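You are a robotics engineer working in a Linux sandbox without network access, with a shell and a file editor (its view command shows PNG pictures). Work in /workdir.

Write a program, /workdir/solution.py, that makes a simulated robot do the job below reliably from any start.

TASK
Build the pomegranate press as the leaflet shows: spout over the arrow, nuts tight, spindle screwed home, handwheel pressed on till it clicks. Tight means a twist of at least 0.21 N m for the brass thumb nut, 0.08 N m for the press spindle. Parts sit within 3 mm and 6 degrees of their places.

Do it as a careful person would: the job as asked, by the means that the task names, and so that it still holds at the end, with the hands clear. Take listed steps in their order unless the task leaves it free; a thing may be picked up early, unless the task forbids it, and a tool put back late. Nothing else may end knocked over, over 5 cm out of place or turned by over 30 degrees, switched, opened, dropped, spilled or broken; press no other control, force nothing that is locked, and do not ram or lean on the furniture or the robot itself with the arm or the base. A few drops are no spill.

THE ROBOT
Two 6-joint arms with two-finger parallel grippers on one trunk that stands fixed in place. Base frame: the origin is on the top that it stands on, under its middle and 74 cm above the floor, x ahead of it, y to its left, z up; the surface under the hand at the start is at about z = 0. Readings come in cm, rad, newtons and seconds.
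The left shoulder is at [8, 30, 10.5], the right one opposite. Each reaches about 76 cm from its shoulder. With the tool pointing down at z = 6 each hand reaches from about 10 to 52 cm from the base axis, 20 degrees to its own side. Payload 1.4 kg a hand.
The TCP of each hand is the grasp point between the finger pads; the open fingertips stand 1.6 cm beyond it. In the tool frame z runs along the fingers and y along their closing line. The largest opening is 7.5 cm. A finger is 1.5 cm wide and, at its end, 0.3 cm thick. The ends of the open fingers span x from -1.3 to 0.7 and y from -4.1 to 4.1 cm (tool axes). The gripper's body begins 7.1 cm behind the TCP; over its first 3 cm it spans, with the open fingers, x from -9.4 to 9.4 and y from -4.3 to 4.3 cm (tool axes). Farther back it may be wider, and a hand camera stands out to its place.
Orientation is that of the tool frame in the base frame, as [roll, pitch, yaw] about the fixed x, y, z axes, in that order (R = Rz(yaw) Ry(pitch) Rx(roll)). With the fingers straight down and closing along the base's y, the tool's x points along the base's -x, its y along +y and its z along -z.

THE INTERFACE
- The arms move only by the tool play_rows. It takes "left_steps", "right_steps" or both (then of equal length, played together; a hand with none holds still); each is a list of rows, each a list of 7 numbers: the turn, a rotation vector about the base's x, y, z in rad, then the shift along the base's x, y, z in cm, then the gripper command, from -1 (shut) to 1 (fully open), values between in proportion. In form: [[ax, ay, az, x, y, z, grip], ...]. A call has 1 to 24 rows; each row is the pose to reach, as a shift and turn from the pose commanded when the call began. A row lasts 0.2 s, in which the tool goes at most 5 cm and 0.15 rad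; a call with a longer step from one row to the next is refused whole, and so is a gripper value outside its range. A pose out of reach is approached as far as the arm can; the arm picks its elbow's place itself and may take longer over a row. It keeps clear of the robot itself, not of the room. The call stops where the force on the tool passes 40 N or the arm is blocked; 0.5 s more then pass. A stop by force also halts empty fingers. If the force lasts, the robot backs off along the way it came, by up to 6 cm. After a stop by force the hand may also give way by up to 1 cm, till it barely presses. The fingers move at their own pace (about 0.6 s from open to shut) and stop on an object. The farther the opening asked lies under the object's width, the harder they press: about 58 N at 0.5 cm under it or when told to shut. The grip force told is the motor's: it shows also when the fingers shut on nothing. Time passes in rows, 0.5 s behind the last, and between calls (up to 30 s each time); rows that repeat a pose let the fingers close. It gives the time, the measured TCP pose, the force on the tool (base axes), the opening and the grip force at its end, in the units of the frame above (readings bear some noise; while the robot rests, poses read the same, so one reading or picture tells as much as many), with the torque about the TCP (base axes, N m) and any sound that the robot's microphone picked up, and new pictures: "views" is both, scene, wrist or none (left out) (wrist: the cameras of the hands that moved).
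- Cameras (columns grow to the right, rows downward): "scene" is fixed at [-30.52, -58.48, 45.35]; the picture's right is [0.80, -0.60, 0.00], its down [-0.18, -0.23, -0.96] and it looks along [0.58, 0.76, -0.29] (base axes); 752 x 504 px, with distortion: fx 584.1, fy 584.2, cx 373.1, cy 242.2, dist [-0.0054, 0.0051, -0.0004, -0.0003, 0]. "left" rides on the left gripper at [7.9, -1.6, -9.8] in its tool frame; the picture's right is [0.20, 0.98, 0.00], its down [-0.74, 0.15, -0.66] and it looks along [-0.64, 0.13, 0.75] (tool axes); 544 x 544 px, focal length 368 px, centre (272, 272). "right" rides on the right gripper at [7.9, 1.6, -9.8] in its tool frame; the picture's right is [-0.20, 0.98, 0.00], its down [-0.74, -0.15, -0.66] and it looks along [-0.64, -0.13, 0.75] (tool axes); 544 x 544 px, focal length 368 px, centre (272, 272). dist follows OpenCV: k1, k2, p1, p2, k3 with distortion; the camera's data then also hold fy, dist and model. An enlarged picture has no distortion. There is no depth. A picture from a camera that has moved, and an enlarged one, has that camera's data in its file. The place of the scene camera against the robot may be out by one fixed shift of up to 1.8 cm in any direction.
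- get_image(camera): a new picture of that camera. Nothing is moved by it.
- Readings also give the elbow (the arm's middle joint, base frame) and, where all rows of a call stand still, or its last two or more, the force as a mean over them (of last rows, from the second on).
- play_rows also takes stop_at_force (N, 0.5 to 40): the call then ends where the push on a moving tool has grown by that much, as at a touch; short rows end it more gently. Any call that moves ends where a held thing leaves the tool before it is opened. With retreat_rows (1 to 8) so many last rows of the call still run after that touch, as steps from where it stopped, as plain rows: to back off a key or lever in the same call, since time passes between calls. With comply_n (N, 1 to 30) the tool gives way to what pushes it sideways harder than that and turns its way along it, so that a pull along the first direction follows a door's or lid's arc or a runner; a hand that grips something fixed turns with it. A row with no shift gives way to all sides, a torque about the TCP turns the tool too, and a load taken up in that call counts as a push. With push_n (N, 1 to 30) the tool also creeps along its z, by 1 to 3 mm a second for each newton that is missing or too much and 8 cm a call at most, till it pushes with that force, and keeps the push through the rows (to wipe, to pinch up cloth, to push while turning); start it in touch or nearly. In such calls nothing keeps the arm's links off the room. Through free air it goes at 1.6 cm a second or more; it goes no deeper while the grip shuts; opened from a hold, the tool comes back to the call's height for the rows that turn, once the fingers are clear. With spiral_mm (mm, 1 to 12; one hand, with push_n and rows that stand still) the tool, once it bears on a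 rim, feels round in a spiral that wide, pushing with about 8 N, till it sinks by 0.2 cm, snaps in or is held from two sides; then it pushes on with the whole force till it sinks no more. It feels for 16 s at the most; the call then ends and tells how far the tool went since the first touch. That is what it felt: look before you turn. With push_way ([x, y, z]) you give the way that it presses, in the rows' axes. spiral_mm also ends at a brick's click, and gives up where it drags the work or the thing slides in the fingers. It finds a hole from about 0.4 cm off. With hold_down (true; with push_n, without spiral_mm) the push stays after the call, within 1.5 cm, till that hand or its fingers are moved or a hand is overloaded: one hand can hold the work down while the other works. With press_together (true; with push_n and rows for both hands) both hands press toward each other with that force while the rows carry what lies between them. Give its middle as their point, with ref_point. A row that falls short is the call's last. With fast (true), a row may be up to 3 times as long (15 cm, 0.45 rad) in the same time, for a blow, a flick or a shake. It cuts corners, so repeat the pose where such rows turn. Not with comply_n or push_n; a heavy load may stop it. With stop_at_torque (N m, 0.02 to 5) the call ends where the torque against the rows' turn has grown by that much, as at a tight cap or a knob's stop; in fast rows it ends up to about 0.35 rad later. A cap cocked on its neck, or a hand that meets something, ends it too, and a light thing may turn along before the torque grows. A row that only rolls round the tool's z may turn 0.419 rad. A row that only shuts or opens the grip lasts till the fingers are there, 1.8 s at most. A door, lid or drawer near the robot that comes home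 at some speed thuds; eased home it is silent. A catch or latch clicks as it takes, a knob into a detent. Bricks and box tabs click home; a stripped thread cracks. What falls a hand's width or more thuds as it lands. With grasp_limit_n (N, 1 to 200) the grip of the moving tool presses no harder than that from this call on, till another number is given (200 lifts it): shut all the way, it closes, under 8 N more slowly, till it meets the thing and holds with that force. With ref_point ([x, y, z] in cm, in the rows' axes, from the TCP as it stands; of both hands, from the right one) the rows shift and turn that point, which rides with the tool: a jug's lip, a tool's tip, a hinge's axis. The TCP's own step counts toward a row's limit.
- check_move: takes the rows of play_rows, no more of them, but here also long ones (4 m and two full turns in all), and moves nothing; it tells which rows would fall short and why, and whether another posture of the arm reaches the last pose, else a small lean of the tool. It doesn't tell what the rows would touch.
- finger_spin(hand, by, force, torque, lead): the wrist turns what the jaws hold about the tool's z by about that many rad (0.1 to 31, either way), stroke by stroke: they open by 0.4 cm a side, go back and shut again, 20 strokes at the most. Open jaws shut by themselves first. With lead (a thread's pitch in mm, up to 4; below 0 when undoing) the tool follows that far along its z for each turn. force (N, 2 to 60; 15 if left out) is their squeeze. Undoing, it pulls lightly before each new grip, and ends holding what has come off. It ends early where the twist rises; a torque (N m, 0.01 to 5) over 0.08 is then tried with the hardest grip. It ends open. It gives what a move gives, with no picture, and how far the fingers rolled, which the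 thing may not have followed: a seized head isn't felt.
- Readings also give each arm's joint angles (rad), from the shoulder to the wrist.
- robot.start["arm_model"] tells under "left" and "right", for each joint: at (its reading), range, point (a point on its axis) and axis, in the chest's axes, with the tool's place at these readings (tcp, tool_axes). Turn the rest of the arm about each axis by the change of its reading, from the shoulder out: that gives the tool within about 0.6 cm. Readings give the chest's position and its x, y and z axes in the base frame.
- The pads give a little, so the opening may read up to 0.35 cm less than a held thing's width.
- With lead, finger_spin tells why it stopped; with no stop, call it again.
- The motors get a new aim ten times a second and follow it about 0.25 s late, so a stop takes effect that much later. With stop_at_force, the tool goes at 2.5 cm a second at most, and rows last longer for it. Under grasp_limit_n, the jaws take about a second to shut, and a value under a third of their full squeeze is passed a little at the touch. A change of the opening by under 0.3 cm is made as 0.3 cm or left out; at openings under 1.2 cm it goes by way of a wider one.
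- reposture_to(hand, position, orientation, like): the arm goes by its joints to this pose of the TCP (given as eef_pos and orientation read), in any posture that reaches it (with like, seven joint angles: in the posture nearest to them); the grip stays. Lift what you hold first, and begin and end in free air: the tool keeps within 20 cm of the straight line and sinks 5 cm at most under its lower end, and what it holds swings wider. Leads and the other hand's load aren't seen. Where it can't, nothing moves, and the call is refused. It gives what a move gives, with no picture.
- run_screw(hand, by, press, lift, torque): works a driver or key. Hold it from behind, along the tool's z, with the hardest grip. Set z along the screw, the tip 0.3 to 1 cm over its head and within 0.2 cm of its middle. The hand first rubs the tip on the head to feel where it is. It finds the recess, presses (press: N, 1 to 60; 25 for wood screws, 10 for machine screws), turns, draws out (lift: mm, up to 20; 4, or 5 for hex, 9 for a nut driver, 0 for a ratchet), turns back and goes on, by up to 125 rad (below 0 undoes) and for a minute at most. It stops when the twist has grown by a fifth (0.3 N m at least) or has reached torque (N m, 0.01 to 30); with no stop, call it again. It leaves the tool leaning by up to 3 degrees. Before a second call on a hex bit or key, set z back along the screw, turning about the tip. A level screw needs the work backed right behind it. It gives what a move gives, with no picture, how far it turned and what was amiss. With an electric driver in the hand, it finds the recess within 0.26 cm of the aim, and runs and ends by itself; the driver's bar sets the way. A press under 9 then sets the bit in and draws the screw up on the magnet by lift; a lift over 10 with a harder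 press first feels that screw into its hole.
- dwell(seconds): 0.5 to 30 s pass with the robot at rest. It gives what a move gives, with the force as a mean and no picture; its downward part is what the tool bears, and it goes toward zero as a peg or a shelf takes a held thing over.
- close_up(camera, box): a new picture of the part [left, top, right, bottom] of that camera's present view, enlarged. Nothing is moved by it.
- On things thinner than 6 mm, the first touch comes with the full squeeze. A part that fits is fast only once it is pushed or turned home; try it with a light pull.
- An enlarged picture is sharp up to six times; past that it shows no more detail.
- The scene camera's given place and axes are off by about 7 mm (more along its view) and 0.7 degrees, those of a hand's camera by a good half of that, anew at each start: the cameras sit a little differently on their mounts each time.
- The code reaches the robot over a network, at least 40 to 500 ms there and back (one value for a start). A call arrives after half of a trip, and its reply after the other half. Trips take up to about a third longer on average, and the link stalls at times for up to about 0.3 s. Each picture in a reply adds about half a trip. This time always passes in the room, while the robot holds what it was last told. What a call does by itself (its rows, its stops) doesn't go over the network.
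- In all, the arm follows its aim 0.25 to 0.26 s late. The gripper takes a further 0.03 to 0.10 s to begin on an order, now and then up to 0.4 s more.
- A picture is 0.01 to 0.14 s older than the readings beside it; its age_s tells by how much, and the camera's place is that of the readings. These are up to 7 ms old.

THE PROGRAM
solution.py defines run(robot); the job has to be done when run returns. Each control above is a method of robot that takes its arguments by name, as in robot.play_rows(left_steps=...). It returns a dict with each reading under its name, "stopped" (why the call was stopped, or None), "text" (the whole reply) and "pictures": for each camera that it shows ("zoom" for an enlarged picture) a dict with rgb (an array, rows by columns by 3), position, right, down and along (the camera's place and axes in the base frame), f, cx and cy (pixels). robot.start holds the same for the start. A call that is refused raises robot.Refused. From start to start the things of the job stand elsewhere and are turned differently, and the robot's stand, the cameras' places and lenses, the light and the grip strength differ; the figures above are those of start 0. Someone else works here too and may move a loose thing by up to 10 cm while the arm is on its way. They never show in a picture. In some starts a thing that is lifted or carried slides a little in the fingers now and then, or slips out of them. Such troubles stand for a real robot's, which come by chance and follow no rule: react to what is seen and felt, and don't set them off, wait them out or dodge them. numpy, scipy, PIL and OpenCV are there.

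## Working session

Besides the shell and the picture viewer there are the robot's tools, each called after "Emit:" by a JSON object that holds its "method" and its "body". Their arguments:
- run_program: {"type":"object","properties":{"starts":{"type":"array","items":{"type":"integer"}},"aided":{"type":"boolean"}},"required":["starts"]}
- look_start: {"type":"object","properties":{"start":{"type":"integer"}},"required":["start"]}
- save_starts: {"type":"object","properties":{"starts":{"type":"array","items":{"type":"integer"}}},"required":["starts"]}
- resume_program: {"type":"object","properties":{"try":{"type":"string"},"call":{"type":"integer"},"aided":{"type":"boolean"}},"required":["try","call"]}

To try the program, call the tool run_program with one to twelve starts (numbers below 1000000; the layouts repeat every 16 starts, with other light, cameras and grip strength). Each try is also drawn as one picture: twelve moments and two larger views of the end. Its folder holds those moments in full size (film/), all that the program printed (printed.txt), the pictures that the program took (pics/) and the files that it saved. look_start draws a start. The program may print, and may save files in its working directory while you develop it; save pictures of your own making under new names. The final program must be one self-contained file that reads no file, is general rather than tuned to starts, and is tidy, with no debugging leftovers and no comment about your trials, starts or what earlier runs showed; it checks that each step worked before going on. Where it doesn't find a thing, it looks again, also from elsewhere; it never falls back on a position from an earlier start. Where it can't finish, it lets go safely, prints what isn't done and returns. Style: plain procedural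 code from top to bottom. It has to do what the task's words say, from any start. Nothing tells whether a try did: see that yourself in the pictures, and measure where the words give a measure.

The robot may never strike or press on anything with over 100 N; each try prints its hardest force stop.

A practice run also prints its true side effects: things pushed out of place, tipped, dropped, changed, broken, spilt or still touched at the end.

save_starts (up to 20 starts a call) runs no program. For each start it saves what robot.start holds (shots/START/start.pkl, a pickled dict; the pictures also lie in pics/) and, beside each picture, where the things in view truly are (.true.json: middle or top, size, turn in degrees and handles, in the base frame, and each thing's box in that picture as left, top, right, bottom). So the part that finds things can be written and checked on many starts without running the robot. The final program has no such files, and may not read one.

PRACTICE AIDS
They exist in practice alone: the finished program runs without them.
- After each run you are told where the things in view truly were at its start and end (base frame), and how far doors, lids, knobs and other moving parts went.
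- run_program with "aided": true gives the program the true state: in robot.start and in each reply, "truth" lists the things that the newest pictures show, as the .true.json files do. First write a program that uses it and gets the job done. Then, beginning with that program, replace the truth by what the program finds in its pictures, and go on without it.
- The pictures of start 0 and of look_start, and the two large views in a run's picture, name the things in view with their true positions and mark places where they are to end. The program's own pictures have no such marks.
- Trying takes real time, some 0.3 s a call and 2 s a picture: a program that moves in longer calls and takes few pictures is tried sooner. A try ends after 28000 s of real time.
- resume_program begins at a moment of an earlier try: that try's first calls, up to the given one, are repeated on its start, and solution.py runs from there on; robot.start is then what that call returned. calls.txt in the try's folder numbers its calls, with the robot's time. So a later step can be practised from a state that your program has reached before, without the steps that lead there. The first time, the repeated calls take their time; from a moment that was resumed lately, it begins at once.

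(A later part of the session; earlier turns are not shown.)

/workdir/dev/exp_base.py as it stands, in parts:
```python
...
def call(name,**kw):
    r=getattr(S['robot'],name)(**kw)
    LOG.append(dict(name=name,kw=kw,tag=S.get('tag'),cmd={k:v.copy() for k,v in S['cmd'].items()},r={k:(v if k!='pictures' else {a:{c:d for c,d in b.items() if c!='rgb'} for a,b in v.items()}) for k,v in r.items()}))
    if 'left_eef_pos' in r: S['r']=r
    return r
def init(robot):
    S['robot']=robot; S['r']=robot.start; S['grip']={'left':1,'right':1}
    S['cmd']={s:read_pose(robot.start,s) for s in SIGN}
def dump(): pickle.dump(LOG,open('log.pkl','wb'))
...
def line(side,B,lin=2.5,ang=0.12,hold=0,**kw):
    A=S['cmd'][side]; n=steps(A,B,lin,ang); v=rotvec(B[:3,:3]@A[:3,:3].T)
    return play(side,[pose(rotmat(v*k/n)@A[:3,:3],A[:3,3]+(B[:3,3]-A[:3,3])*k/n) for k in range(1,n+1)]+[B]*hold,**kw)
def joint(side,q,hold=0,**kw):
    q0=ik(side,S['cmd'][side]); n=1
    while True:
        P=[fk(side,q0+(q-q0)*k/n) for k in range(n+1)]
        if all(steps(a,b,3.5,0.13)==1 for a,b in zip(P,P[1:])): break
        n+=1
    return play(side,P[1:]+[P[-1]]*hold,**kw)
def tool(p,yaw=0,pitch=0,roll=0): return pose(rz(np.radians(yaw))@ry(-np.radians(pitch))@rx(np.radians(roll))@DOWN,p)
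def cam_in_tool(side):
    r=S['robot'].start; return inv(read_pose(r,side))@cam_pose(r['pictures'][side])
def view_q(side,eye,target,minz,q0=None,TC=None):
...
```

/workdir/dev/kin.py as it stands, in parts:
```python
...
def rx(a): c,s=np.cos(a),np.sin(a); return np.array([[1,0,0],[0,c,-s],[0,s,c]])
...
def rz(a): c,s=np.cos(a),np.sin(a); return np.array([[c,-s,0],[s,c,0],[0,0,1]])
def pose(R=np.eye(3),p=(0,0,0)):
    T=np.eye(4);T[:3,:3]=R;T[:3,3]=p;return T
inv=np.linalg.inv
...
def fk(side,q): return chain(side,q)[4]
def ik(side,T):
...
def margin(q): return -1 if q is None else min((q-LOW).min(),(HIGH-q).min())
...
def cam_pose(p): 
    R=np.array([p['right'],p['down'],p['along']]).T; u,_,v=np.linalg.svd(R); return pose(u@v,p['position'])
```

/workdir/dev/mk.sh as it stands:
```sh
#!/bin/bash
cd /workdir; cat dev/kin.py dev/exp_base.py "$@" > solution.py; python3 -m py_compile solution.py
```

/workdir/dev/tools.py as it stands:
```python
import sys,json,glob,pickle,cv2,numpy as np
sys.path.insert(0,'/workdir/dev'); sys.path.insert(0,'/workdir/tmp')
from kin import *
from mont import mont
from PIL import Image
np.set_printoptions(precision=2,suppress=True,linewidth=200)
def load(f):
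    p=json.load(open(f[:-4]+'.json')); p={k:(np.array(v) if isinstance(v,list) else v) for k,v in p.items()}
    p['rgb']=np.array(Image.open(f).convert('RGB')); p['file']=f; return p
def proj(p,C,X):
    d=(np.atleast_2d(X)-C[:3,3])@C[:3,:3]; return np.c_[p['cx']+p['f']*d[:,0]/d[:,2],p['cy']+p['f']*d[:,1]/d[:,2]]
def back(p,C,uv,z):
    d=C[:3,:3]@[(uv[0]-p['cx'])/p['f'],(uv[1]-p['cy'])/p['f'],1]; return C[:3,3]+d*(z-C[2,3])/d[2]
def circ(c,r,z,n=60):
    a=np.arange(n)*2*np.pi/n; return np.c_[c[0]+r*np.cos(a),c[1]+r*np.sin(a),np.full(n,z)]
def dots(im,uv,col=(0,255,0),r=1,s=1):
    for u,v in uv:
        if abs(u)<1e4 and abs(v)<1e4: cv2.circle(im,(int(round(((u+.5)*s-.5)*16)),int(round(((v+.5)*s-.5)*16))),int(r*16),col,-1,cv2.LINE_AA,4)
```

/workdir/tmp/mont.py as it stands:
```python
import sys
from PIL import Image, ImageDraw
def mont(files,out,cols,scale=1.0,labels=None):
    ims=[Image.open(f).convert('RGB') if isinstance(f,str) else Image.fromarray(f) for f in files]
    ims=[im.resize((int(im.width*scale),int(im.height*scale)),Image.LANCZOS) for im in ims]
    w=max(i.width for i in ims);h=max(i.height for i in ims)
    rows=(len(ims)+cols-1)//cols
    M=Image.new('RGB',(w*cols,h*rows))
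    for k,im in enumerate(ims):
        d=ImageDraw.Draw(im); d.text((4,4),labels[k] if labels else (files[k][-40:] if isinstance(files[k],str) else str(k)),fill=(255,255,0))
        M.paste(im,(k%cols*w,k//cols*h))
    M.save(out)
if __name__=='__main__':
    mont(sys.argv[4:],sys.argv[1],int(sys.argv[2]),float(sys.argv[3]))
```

View /workdir/tmp/a.png

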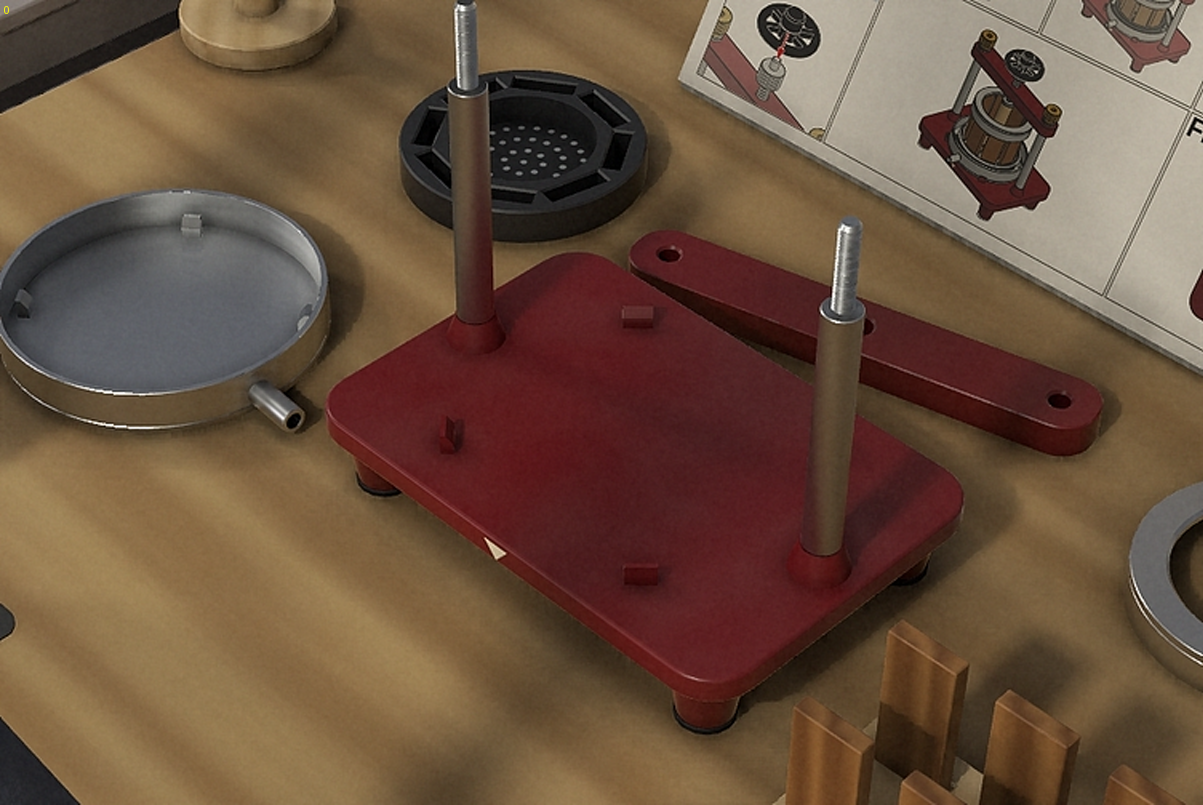

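```bash
cd /workdir; cat > tmp/t.py <<'E'
exec(open('dev/tools.py').read())
p=load('runs/004_start10/pics/009_zoom.png'); C=cam_pose(p)
m=lambda x,y:(x/1.6,y/1.6)
def B(x,y,z): return back(p,C,m(x,y),z)
def height(xy,u,v):
    zs=np.arange(0,30,0.02); uv=proj(p,C,np.c_[np.tile(xy[:2],(len(zs),1)),zs]); return zs[np.argmin(np.linalg.norm(uv-m(u,v),axis=1))]
for zt in (3.5,4,4.5):
  print(zt,'front',B(400,470,zt),B(660,660,zt),'right',B(800,650,zt),B(940,530,zt),'left',B(400,345,zt),B(540,262,zt),'back',B(650,280,zt),B(930,458,zt))
  a=B(820,570,zt);b=B(476,336,zt); print('  posts',a,b,height(a,822,547),height(a,842,311),height(a,851,222),height(b,468,88))
  print('  lugs',B(450,441,zt),B(641,577,zt),B(638,321,zt))
print(B(705,718,0),B(380,482,0),B(905,572,0))
E
python3 tmp/t.py
cat > dev/e2.py <<'E'
def zoom_on(side,X,w):
    p=S['pic']; C=cam_pose(p); d=(np.array(X)-C[:3,3])@C[:3,:3]; u,v=272+p['f']*d[:2]/d[2]; h=max(w*p['f']/d[2],46)
    b=[int(np.clip(x,0,544)) for x in (u-h,v-h,u+h,v+h)]
    call('close_up',camera=side,box=b)
def run(robot):
    init(robot); T={t['name']:np.array(t['centre']) for t in robot.start['truth']}
    line('left',tool([39,29.5,27],0,30))
    cb=T['crossbar']
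    # gripper shape in the scene camera
    p=robot.start['pictures']['scene']
    for yaw,g in ((0,1),(-60,1),(-100,-1),(50,-1),(100,0)):
        S['grip']['left']=g
        joint('left',ik('left',tool([33,14,24],-30,30)@pose(rz(np.radians(yaw)))),hold=4,views='wrist')
        d=(S['cmd']['left']@[0,0,-8,1])[:3]-p['position']; z=d@p['along'];u,v=p['cx']+p['f']*(d@p['right'])/z,p['cy']+p['f']*(d@p['down'])/z;h=15*p['f']/z
        call('close_up',camera='scene',box=[int(max(0,u-h)),int(max(0,v-h)),int(min(752,u+h)),int(min(504,v+h))])
    S['grip']['left']=1
    for X,w in ((T['juice pan'],10),(T['basket floor'],8),(T['basket hoop'],8),(T['pressing plunger'],8),(cb+[10,34,0],7),(cb+[-15,0,3],13)):
        for off in ([-3,0,38],[-22,8,30],[-14,-22,30],[-14,22,30]):
            q0=ik('left',S['cmd']['left']); tg=X+np.array([0,0,0]); eye=X+off
            q=view_q('left',eye,tg+np.r_[(np.array(off[:2])*0),0],23,q0)
            if q is None: print('none',X,off); continue
            TC=cam_in_tool('left'); Cm=fk('left',q)@TC; q2=ik('left',Cm@pose(rx(-0.3))@inv(TC))
            if margin(q2)>0.02 and fk('left',q2)[2,3]>22: q=q2
            P=[fk('left',q0+(q-q0)*k)[:3,3] for k in np.linspace(0,1,10)]
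            if min(p[2] for p in P)<21.5 or min(np.hypot(*p[:2]) for p in P)<18 or max(p[0] for p in P)>52: print('path',X,off); continue
            r=joint('left',q,hold=2,views='wrist'); S['pic']=r['pictures']['left']; zoom_on('left',X,w+1.5)
    dump()
E
dev/mk.sh dev/e2.py
```

```text
3.5 front [23.84 16.08  3.5 ] [23.69  1.63  3.5 ] right [27.65 -1.65  3.5 ] [36.18 -1.24  3.5 ] left [28.97 21.9   3.5 ] [37.01 21.84  3.5 ] back [39.46 17.56  3.5 ] [39.1   1.68  3.5 ]
  posts [31.29  0.59  3.5 ] [31.61 20.09  3.5 ] 4.72 16.04 19.84 15.860000000000001
  lugs [26.38 15.95  3.5 ] [26.26  5.13  3.5 ] [37.1  15.96  3.5 ]
4 front [23.5  15.64  4.  ] [23.35  1.31  4.  ] right [27.28 -1.95  4.  ] [35.74 -1.54  4.  ] left [28.59 21.42  4.  ] [36.57 21.36  4.  ] back [39.   17.12  4.  ] [38.64  1.35  4.  ]
  posts [30.89  0.27  4.  ] [31.21 19.62  4.  ] 5.2 16.44 20.22 16.26
  lugs [26.02 15.52  4.  ] [25.9   4.78  4.  ] [36.66 15.53  4.  ]
4.5 front [23.15 15.21  4.5 ] [23.01  0.98  4.5 ] right [26.91 -2.25  4.5 ] [35.31 -1.85  4.5 ] left [28.21 20.95  4.5 ] [36.12 20.89  4.5 ] back [38.54 16.67  4.5 ] [38.19  1.03  4.5 ]
  posts [30.49 -0.05  4.5 ] [30.81 19.16  4.5 ] 5.7 16.84 20.6 16.66
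  lugs [25.66 15.09  4.5 ] [25.54  4.42  4.5 ] [36.22 15.1   4.5 ]
[25.13  0.64  0.  ] [25.17 19.15  0.  ] [36.37  0.34  0.  ]
```

Emit:
{"method": "run_program", "body": {"starts": [10], "aided": true}}

```text
start 10: the program ran to its end; ended at 53 s after 24 calls; force stops 0; side effects: none; picture: runs/006_start10/film.png
truly, at the start (base frame, cm): juice pan middle [24.1, 29.4, 1.1], turned -4.0 degrees; basket floor middle [43.0, 28.2, 0.9], turned -101.0 degrees; oak stave middle [21.7, -8.8, 4.3], turned -89.0 degrees; oak stave middle [21.8, -13.3, 4.3], turned -89.0 degrees; oak stave middle [21.8, -17.8, 4.3], turned -89.0 degrees; oak stave middle [21.9, -22.3, 4.3], turned -89.0 degrees; oak stave middle [26.5, -8.8, 4.3], turned -89.0 degrees; oak stave middle [26.6, -13.3, 4.3], turned -89.0 degrees; oak stave middle [26.6, -17.8, 4.3], turned -89.0 degrees; oak stave middle [26.7, -22.3, 4.3], turned -89.0 degrees; basket hoop middle [43.8, -12.3, 0.9], turned 175.0 degrees; pressing plunger middle [41.8, 46.0, 4.2], turned -131.0 degrees; crossbar middle [44.0, 8.8, 0.8], turned -76.0 degrees; washer middle [44.3, -25.4, 2.7], turned -72.0 degrees; washer middle [45.6, -29.2, 2.7], turned -72.0 degrees; brass thumb nut middle [12.9, -14.4, 1.0], turned -107.0 degrees
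truly, at the end (base frame, cm): juice pan middle [24.1, 29.4, 1.1], turned -4.0 degrees; basket floor middle [43.0, 28.2, 0.9], turned -101.0 degrees; oak stave middle [21.7, -8.8, 4.3], turned -89.0 degrees; oak stave middle [21.8, -13.3, 4.3], turned -89.0 degrees; oak stave middle [21.8, -17.8, 4.3], turned -89.0 degrees; oak stave middle [21.9, -22.3, 4.3], turned -89.0 degrees; oak stave middle [26.5, -8.8, 4.3], turned -89.0 degrees; oak stave middle [26.6, -13.3, 4.3], turned -89.0 degrees; oak stave middle [26.6, -17.8, 4.3], turned -89.0 degrees; oak stave middle [26.7, -22.3, 4.3], turned -89.0 degrees; basket hoop middle [43.8, -12.3, 0.9], turned 175.0 degrees; pressing plunger middle [41.8, 46.0, 4.2], turned -131.0 degrees; crossbar middle [44.0, 8.8, 0.8], turned -76.0 degrees; washer middle [44.3, -25.4, 2.7], turned -72.0 degrees; washer middle [45.6, -29.2, 2.7], turned -72.0 degrees; brass thumb nut middle [12.9, -14.4, 1.0], turned -107.0 degrees
none [24.1 29.4  1.1] [-3, 0, 38]
none [24.1 29.4  1.1] [-22, 8, 30]
none [24.1 29.4  1.1] [-14, -22, 30]
none [24.1 29.4  1.1] [-14, 22, 30]
none [43.  28.2  0.9] [-22, 8, 30]
none [43.  28.2  0.9] [-14, -22, 30]
none [43.  28.2  0.9] [-14, 22, 30]
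none [ 43.8 -12.3   0.9] [-3, 0, 38]
none [ 43.8 -12.3   0.9] [-22, 8, 30]
none [ 43.8 -12.3   0.9] [-14, -22, 30]
none [ 43.8 -12.3   0.9] [-14, 22, 30]
path [41.8 46.   4.2] [-3, 0, 38]
path [54.  42.8  0.8] [-3, 0, 38]
none [54.  42.8  0.8] [-22, 8, 30]
none [54.  42.8  0.8] [-14, -22, 30]
none [54.  42.8  0.8] [-14, 22, 30]
none [29.   8.8  3.8] [-14, -22, 30]
none [29.   8.8  3.8] [-14, 22, 30]
```

```bash
cd /workdir; python3 tmp/mont.py tmp/a.png 4 0.65 $(ls runs/006_start10/pics/*zoom.png);  python3 tmp/mont.py tmp/b.png 3 0.8 $(ls runs/006_start10/pics/*left.png | sed -n 2,7p)
```

```text
(no output)
```

View /workdir/tmp/a.png

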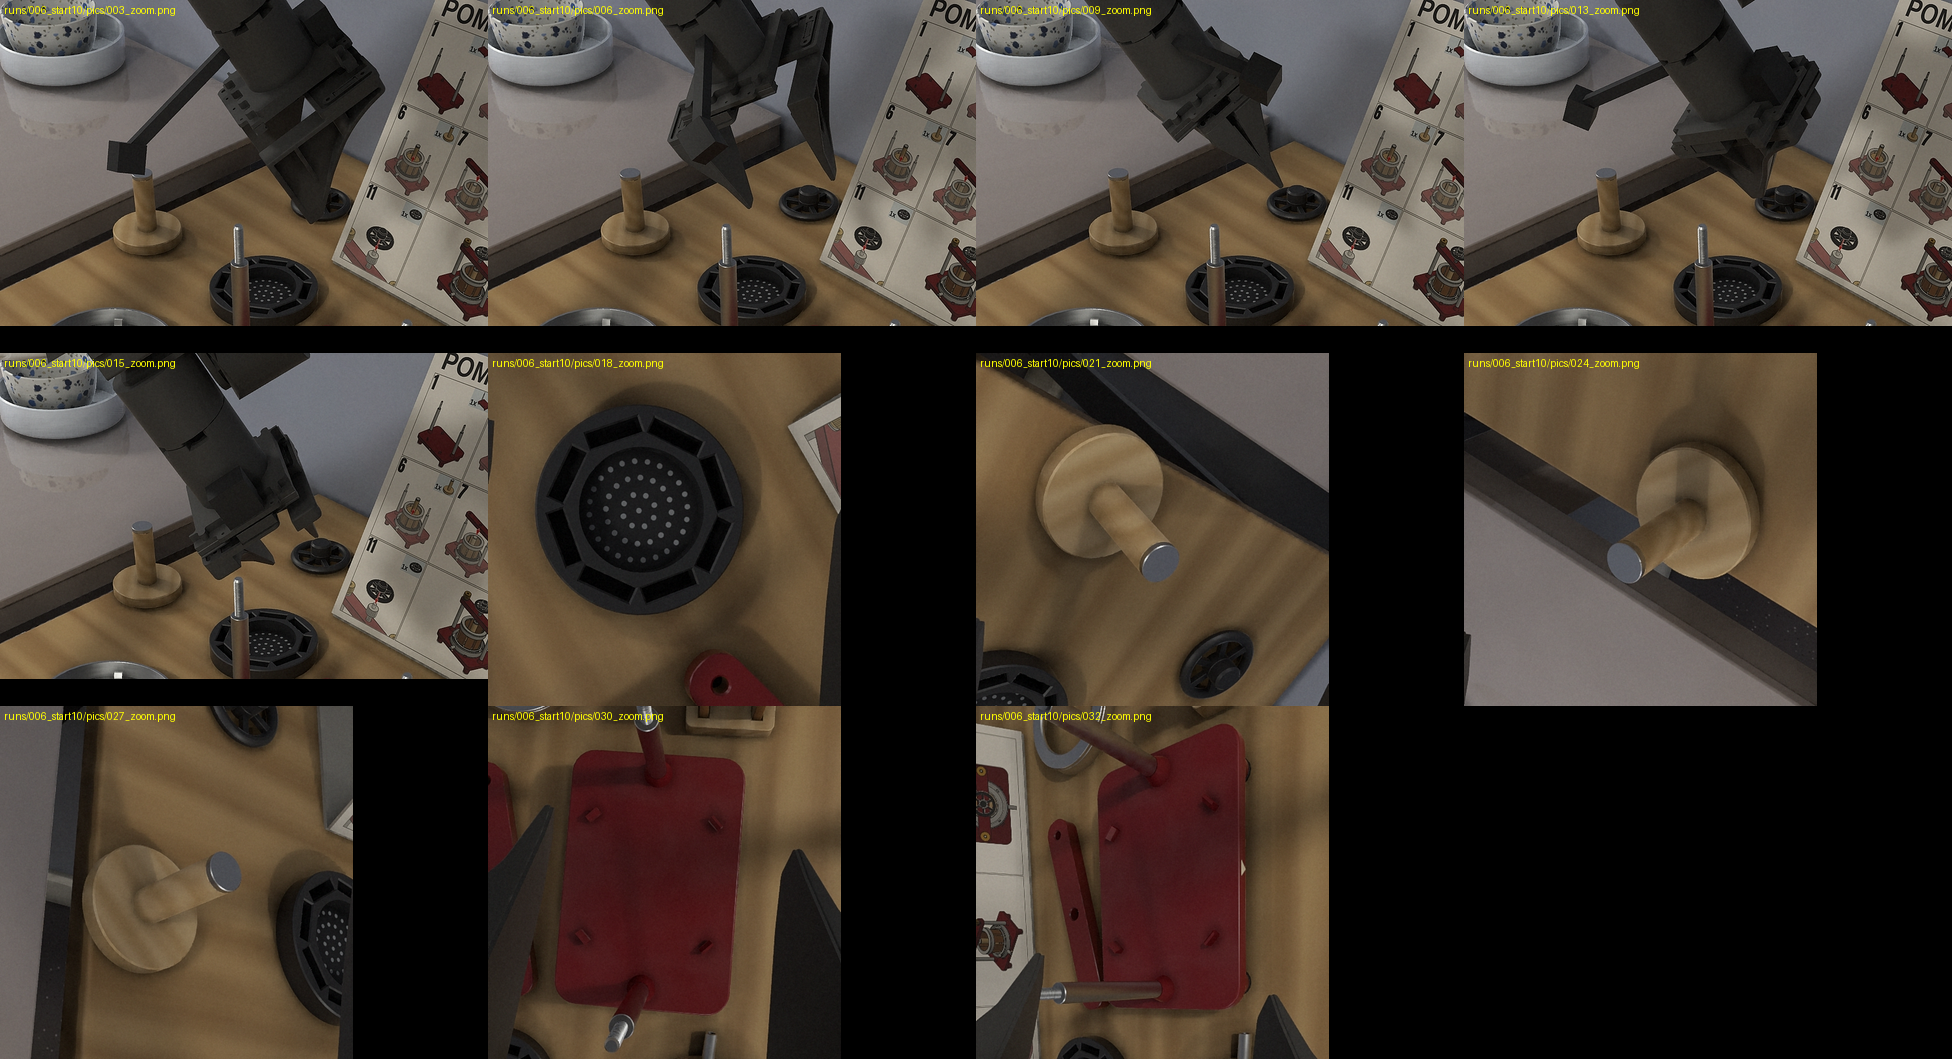

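View /workdir/tmp/b.png

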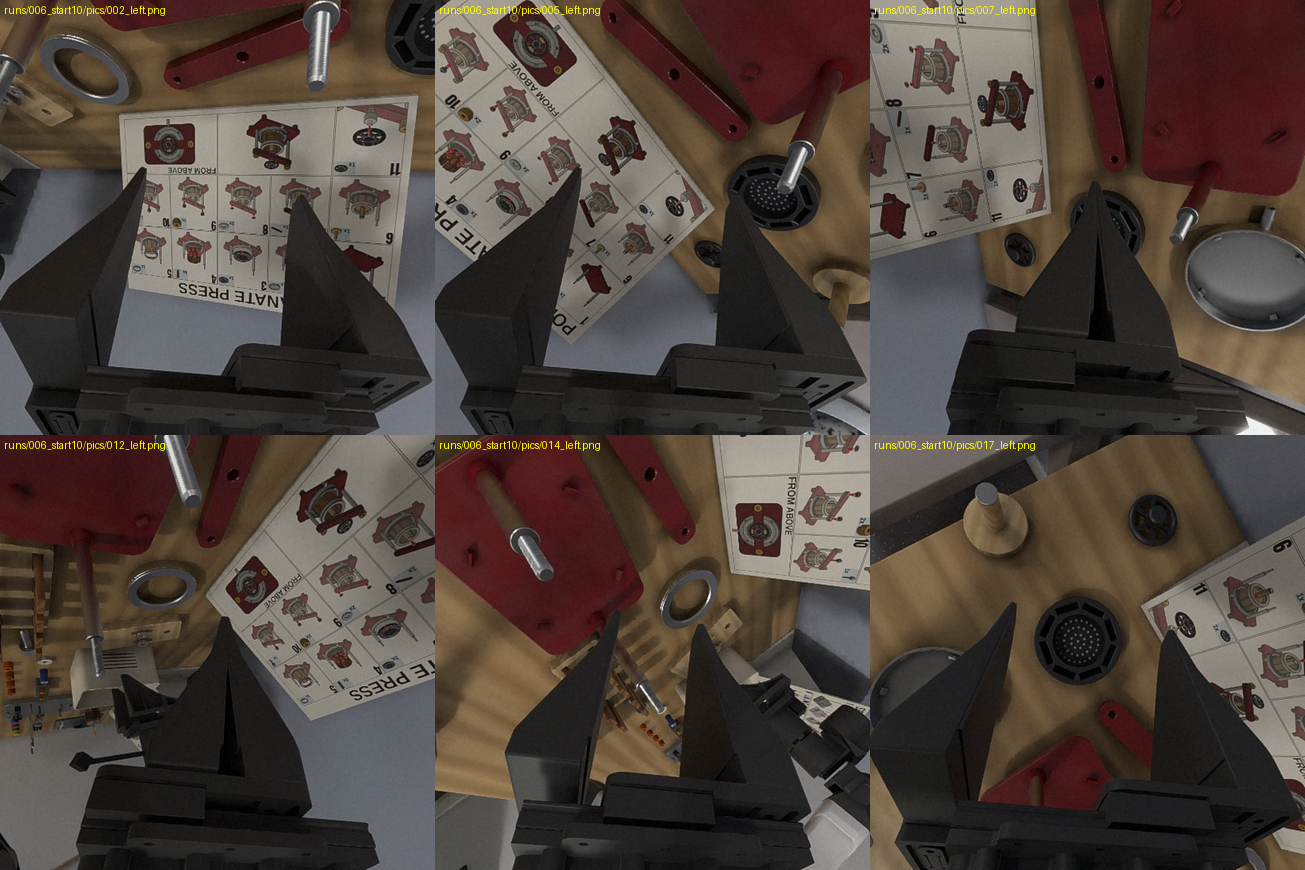

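```bash
cd /workdir; cat > tmp/t.py <<'E'
exec(open('dev/tools.py').read())
ims=[]
for n in ('002','007'):
    p=load(f'runs/006_start10/pics/{n}_left.png'); im=(255*(p['rgb'][190:]/255.)**0.55).astype(np.uint8); im=cv2.resize(im,None,fx=2,fy=2,interpolation=cv2.INTER_CUBIC); ims.append(im)
mont(ims,'tmp/a.png',1)
ims=[]
for n in ('003','006','009','015'):
    p=load(f'runs/006_start10/pics/{n}_zoom.png'); im=(255*(p['rgb'][:380,120:640]/255.)**0.55).astype(np.uint8); im=cv2.resize(im,None,fx=1.4,fy=1.4,interpolation=cv2.INTER_CUBIC); ims.append(im)
mont(ims,'tmp/b.png',2)
E
python3 tmp/t.py
```

```text
(no output)
```

View /workdir/tmp/a.png

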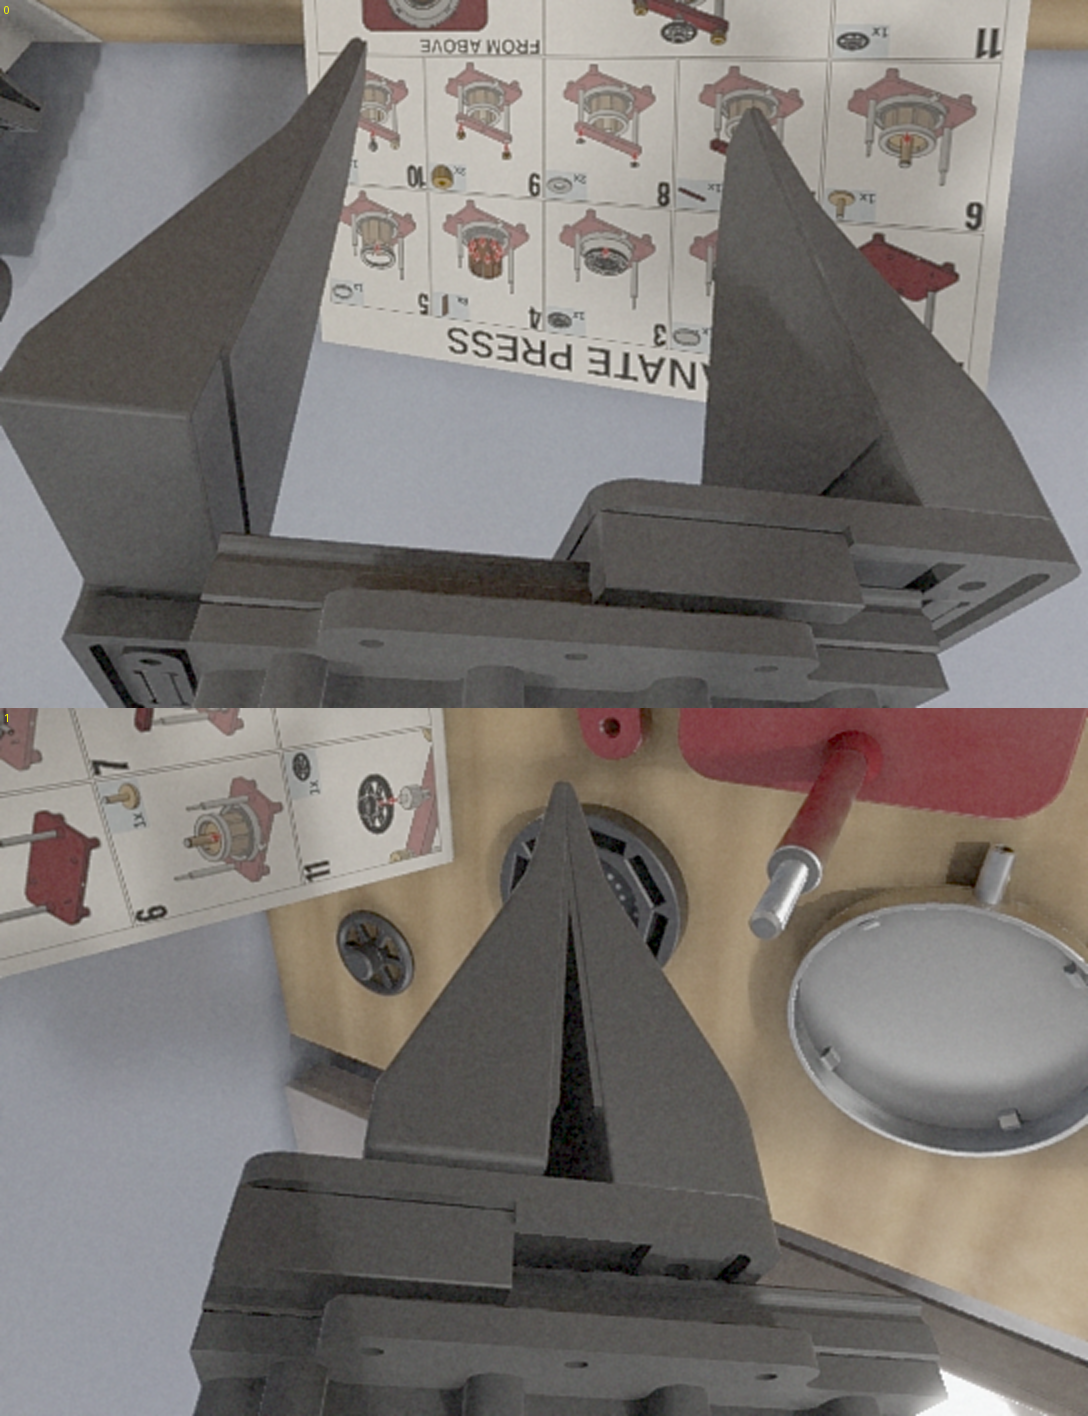

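View /workdir/tmp/b.png

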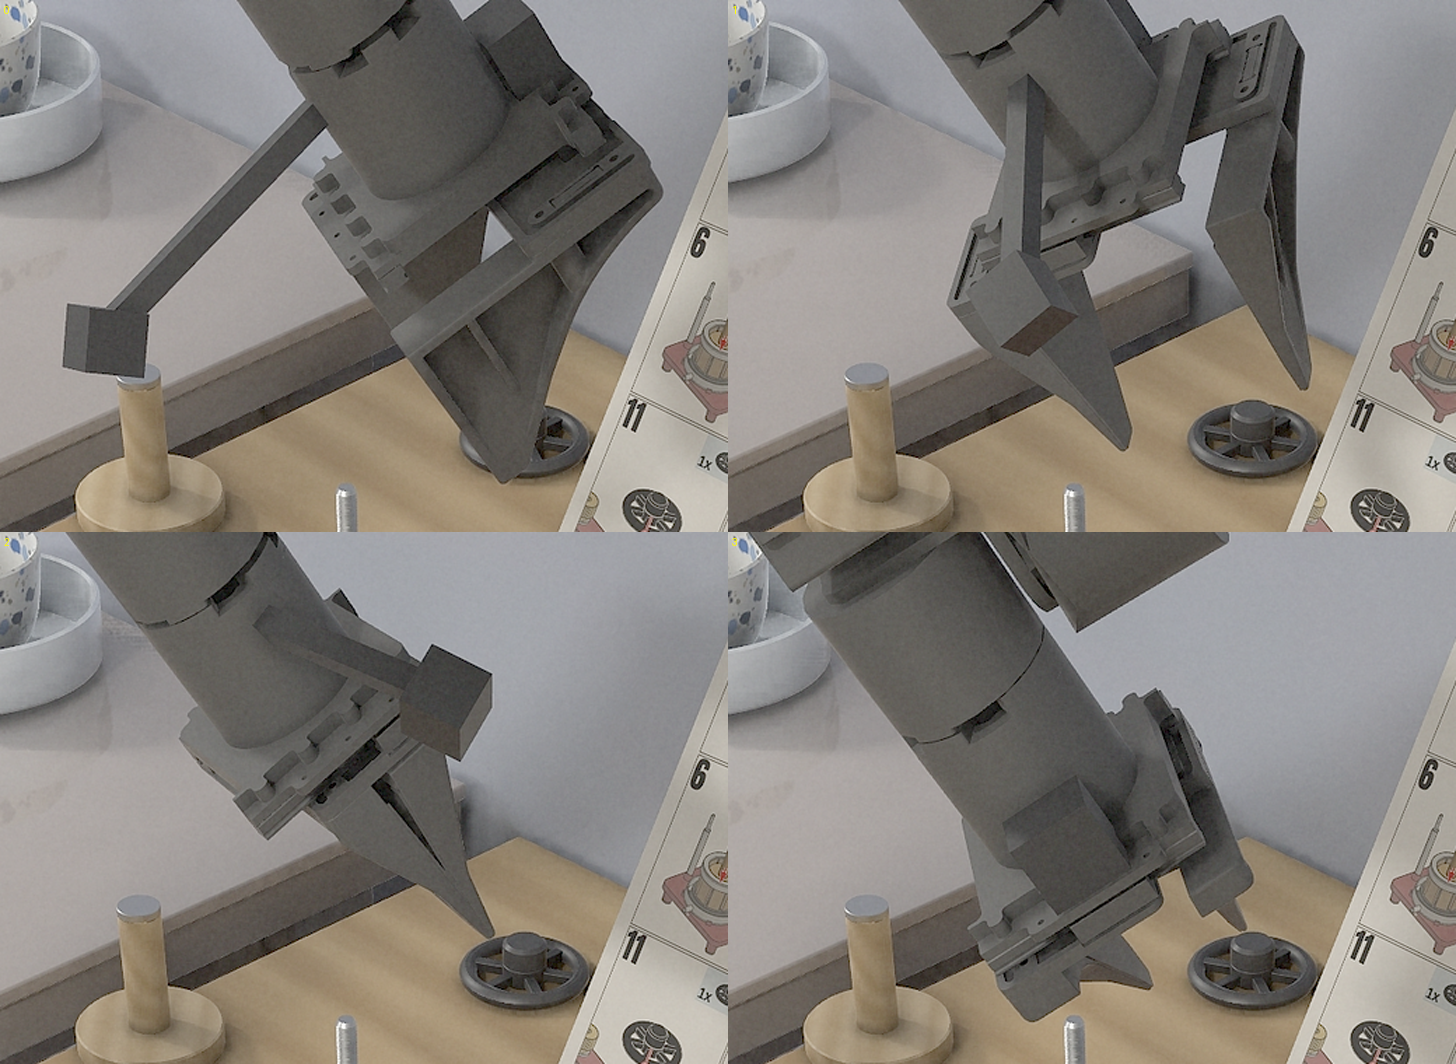

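```bash
cd /workdir; cat > tmp/t.py <<'E'
exec(open('dev/tools.py').read())
L=pickle.load(open('runs/006_start10/log.pkl','rb'))
print([e['r'].get('left_gripper_width') for e in L][:12])
XC=pose(np.array([[0.2035,0.979,0.0007],[-0.7386,0.154,-0.6563],[-0.6427,0.133,0.7545]]).T,[7.92,-1.6,-9.76])
def ray(u,v): d=XC[:3,:3]@[(u/2-.25-272)/368.1,(v/2-.25+190-272)/368.1,1]; return d/np.linalg.norm(d)
def tri(a,b,s):
    A=np.zeros((3,3));B=np.zeros(3)
    for d,o in ((ray(*a),XC[:3,3]-[0,s*3.75,0]),(ray(b[0],b[1]-708),XC[:3,3])):
        M=np.eye(3)-np.outer(d,d);A+=M;B+=M@o
    return np.linalg.solve(A,B)
for n,a,b,s in (('tipL',(358,40),(558,783),-1),('tipR',(752,108),(568,783),1),('knee',(283,130),(528,870),-1),('ob',(22,335),(378,1078),-1),('ob2',(0,398),(366,1148),-1),('ib',(190,415),(547,1165),-1),('pad',(225,352),(558,1105),-1),('R ob',(1000,420),(740,1100),1),('Rslide',(1052,520),(766,1203),1),('Rslide2',(1080,570),(780,1258),1),('Rs3',(598,485),(250,1157),1)):
    print(n,tri(a,b,s))
def ony(a,y): d=ray(*a); return XC[:3,3]+d*(y-XC[1,3])/d[1]
print('inner face L',[ony(a,-3.75) for a in ((365,42),(362,90),(345,200),(270,530),(228,355))])
print('inner face R',[ony(a,3.75) for a in ((748,110),(728,150),(704,480),(880,440),(822,492))])
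E
python3 tmp/t.py
```

```text
[7.5, 7.5, None, 7.5, None, 0.0, None, 0.0, 0.0, None, 3.8, None]
tipL [0.24 0.25 1.9 ]
tipR [0.2  0.45 2.01]
knee [ 0.4  -0.32 -1.01]
ob [ 0.42 -1.98 -5.01]
ob2 [ 0.09 -1.98 -5.62]
ib [ 0.41 -0.01 -5.77]
pad [ 0.48  0.11 -5.05]
R ob [ 0.16  2.59 -4.49]
Rslide [ 0.13  2.64 -5.81]
Rslide2 [ 0.15  2.65 -6.41]
Rs3 [ 0.15 -3.13 -5.92]
inner face L [array([-1.4 , -3.75,  4.38]), array([-2.69, -3.75,  4.33]), array([-4.71, -3.75,  2.68]), array([-7.08, -3.75, -3.84]), array([-0.07, -3.75, -4.69])]
inner face R [array([0.67, 3.75, 1.2 ]), array([-0.34,  3.75,  1.22]), array([-3.99,  3.75, -3.6 ]), array([ 0.98,  3.75, -5.48]), array([-0.47,  3.75, -5.42])]
```

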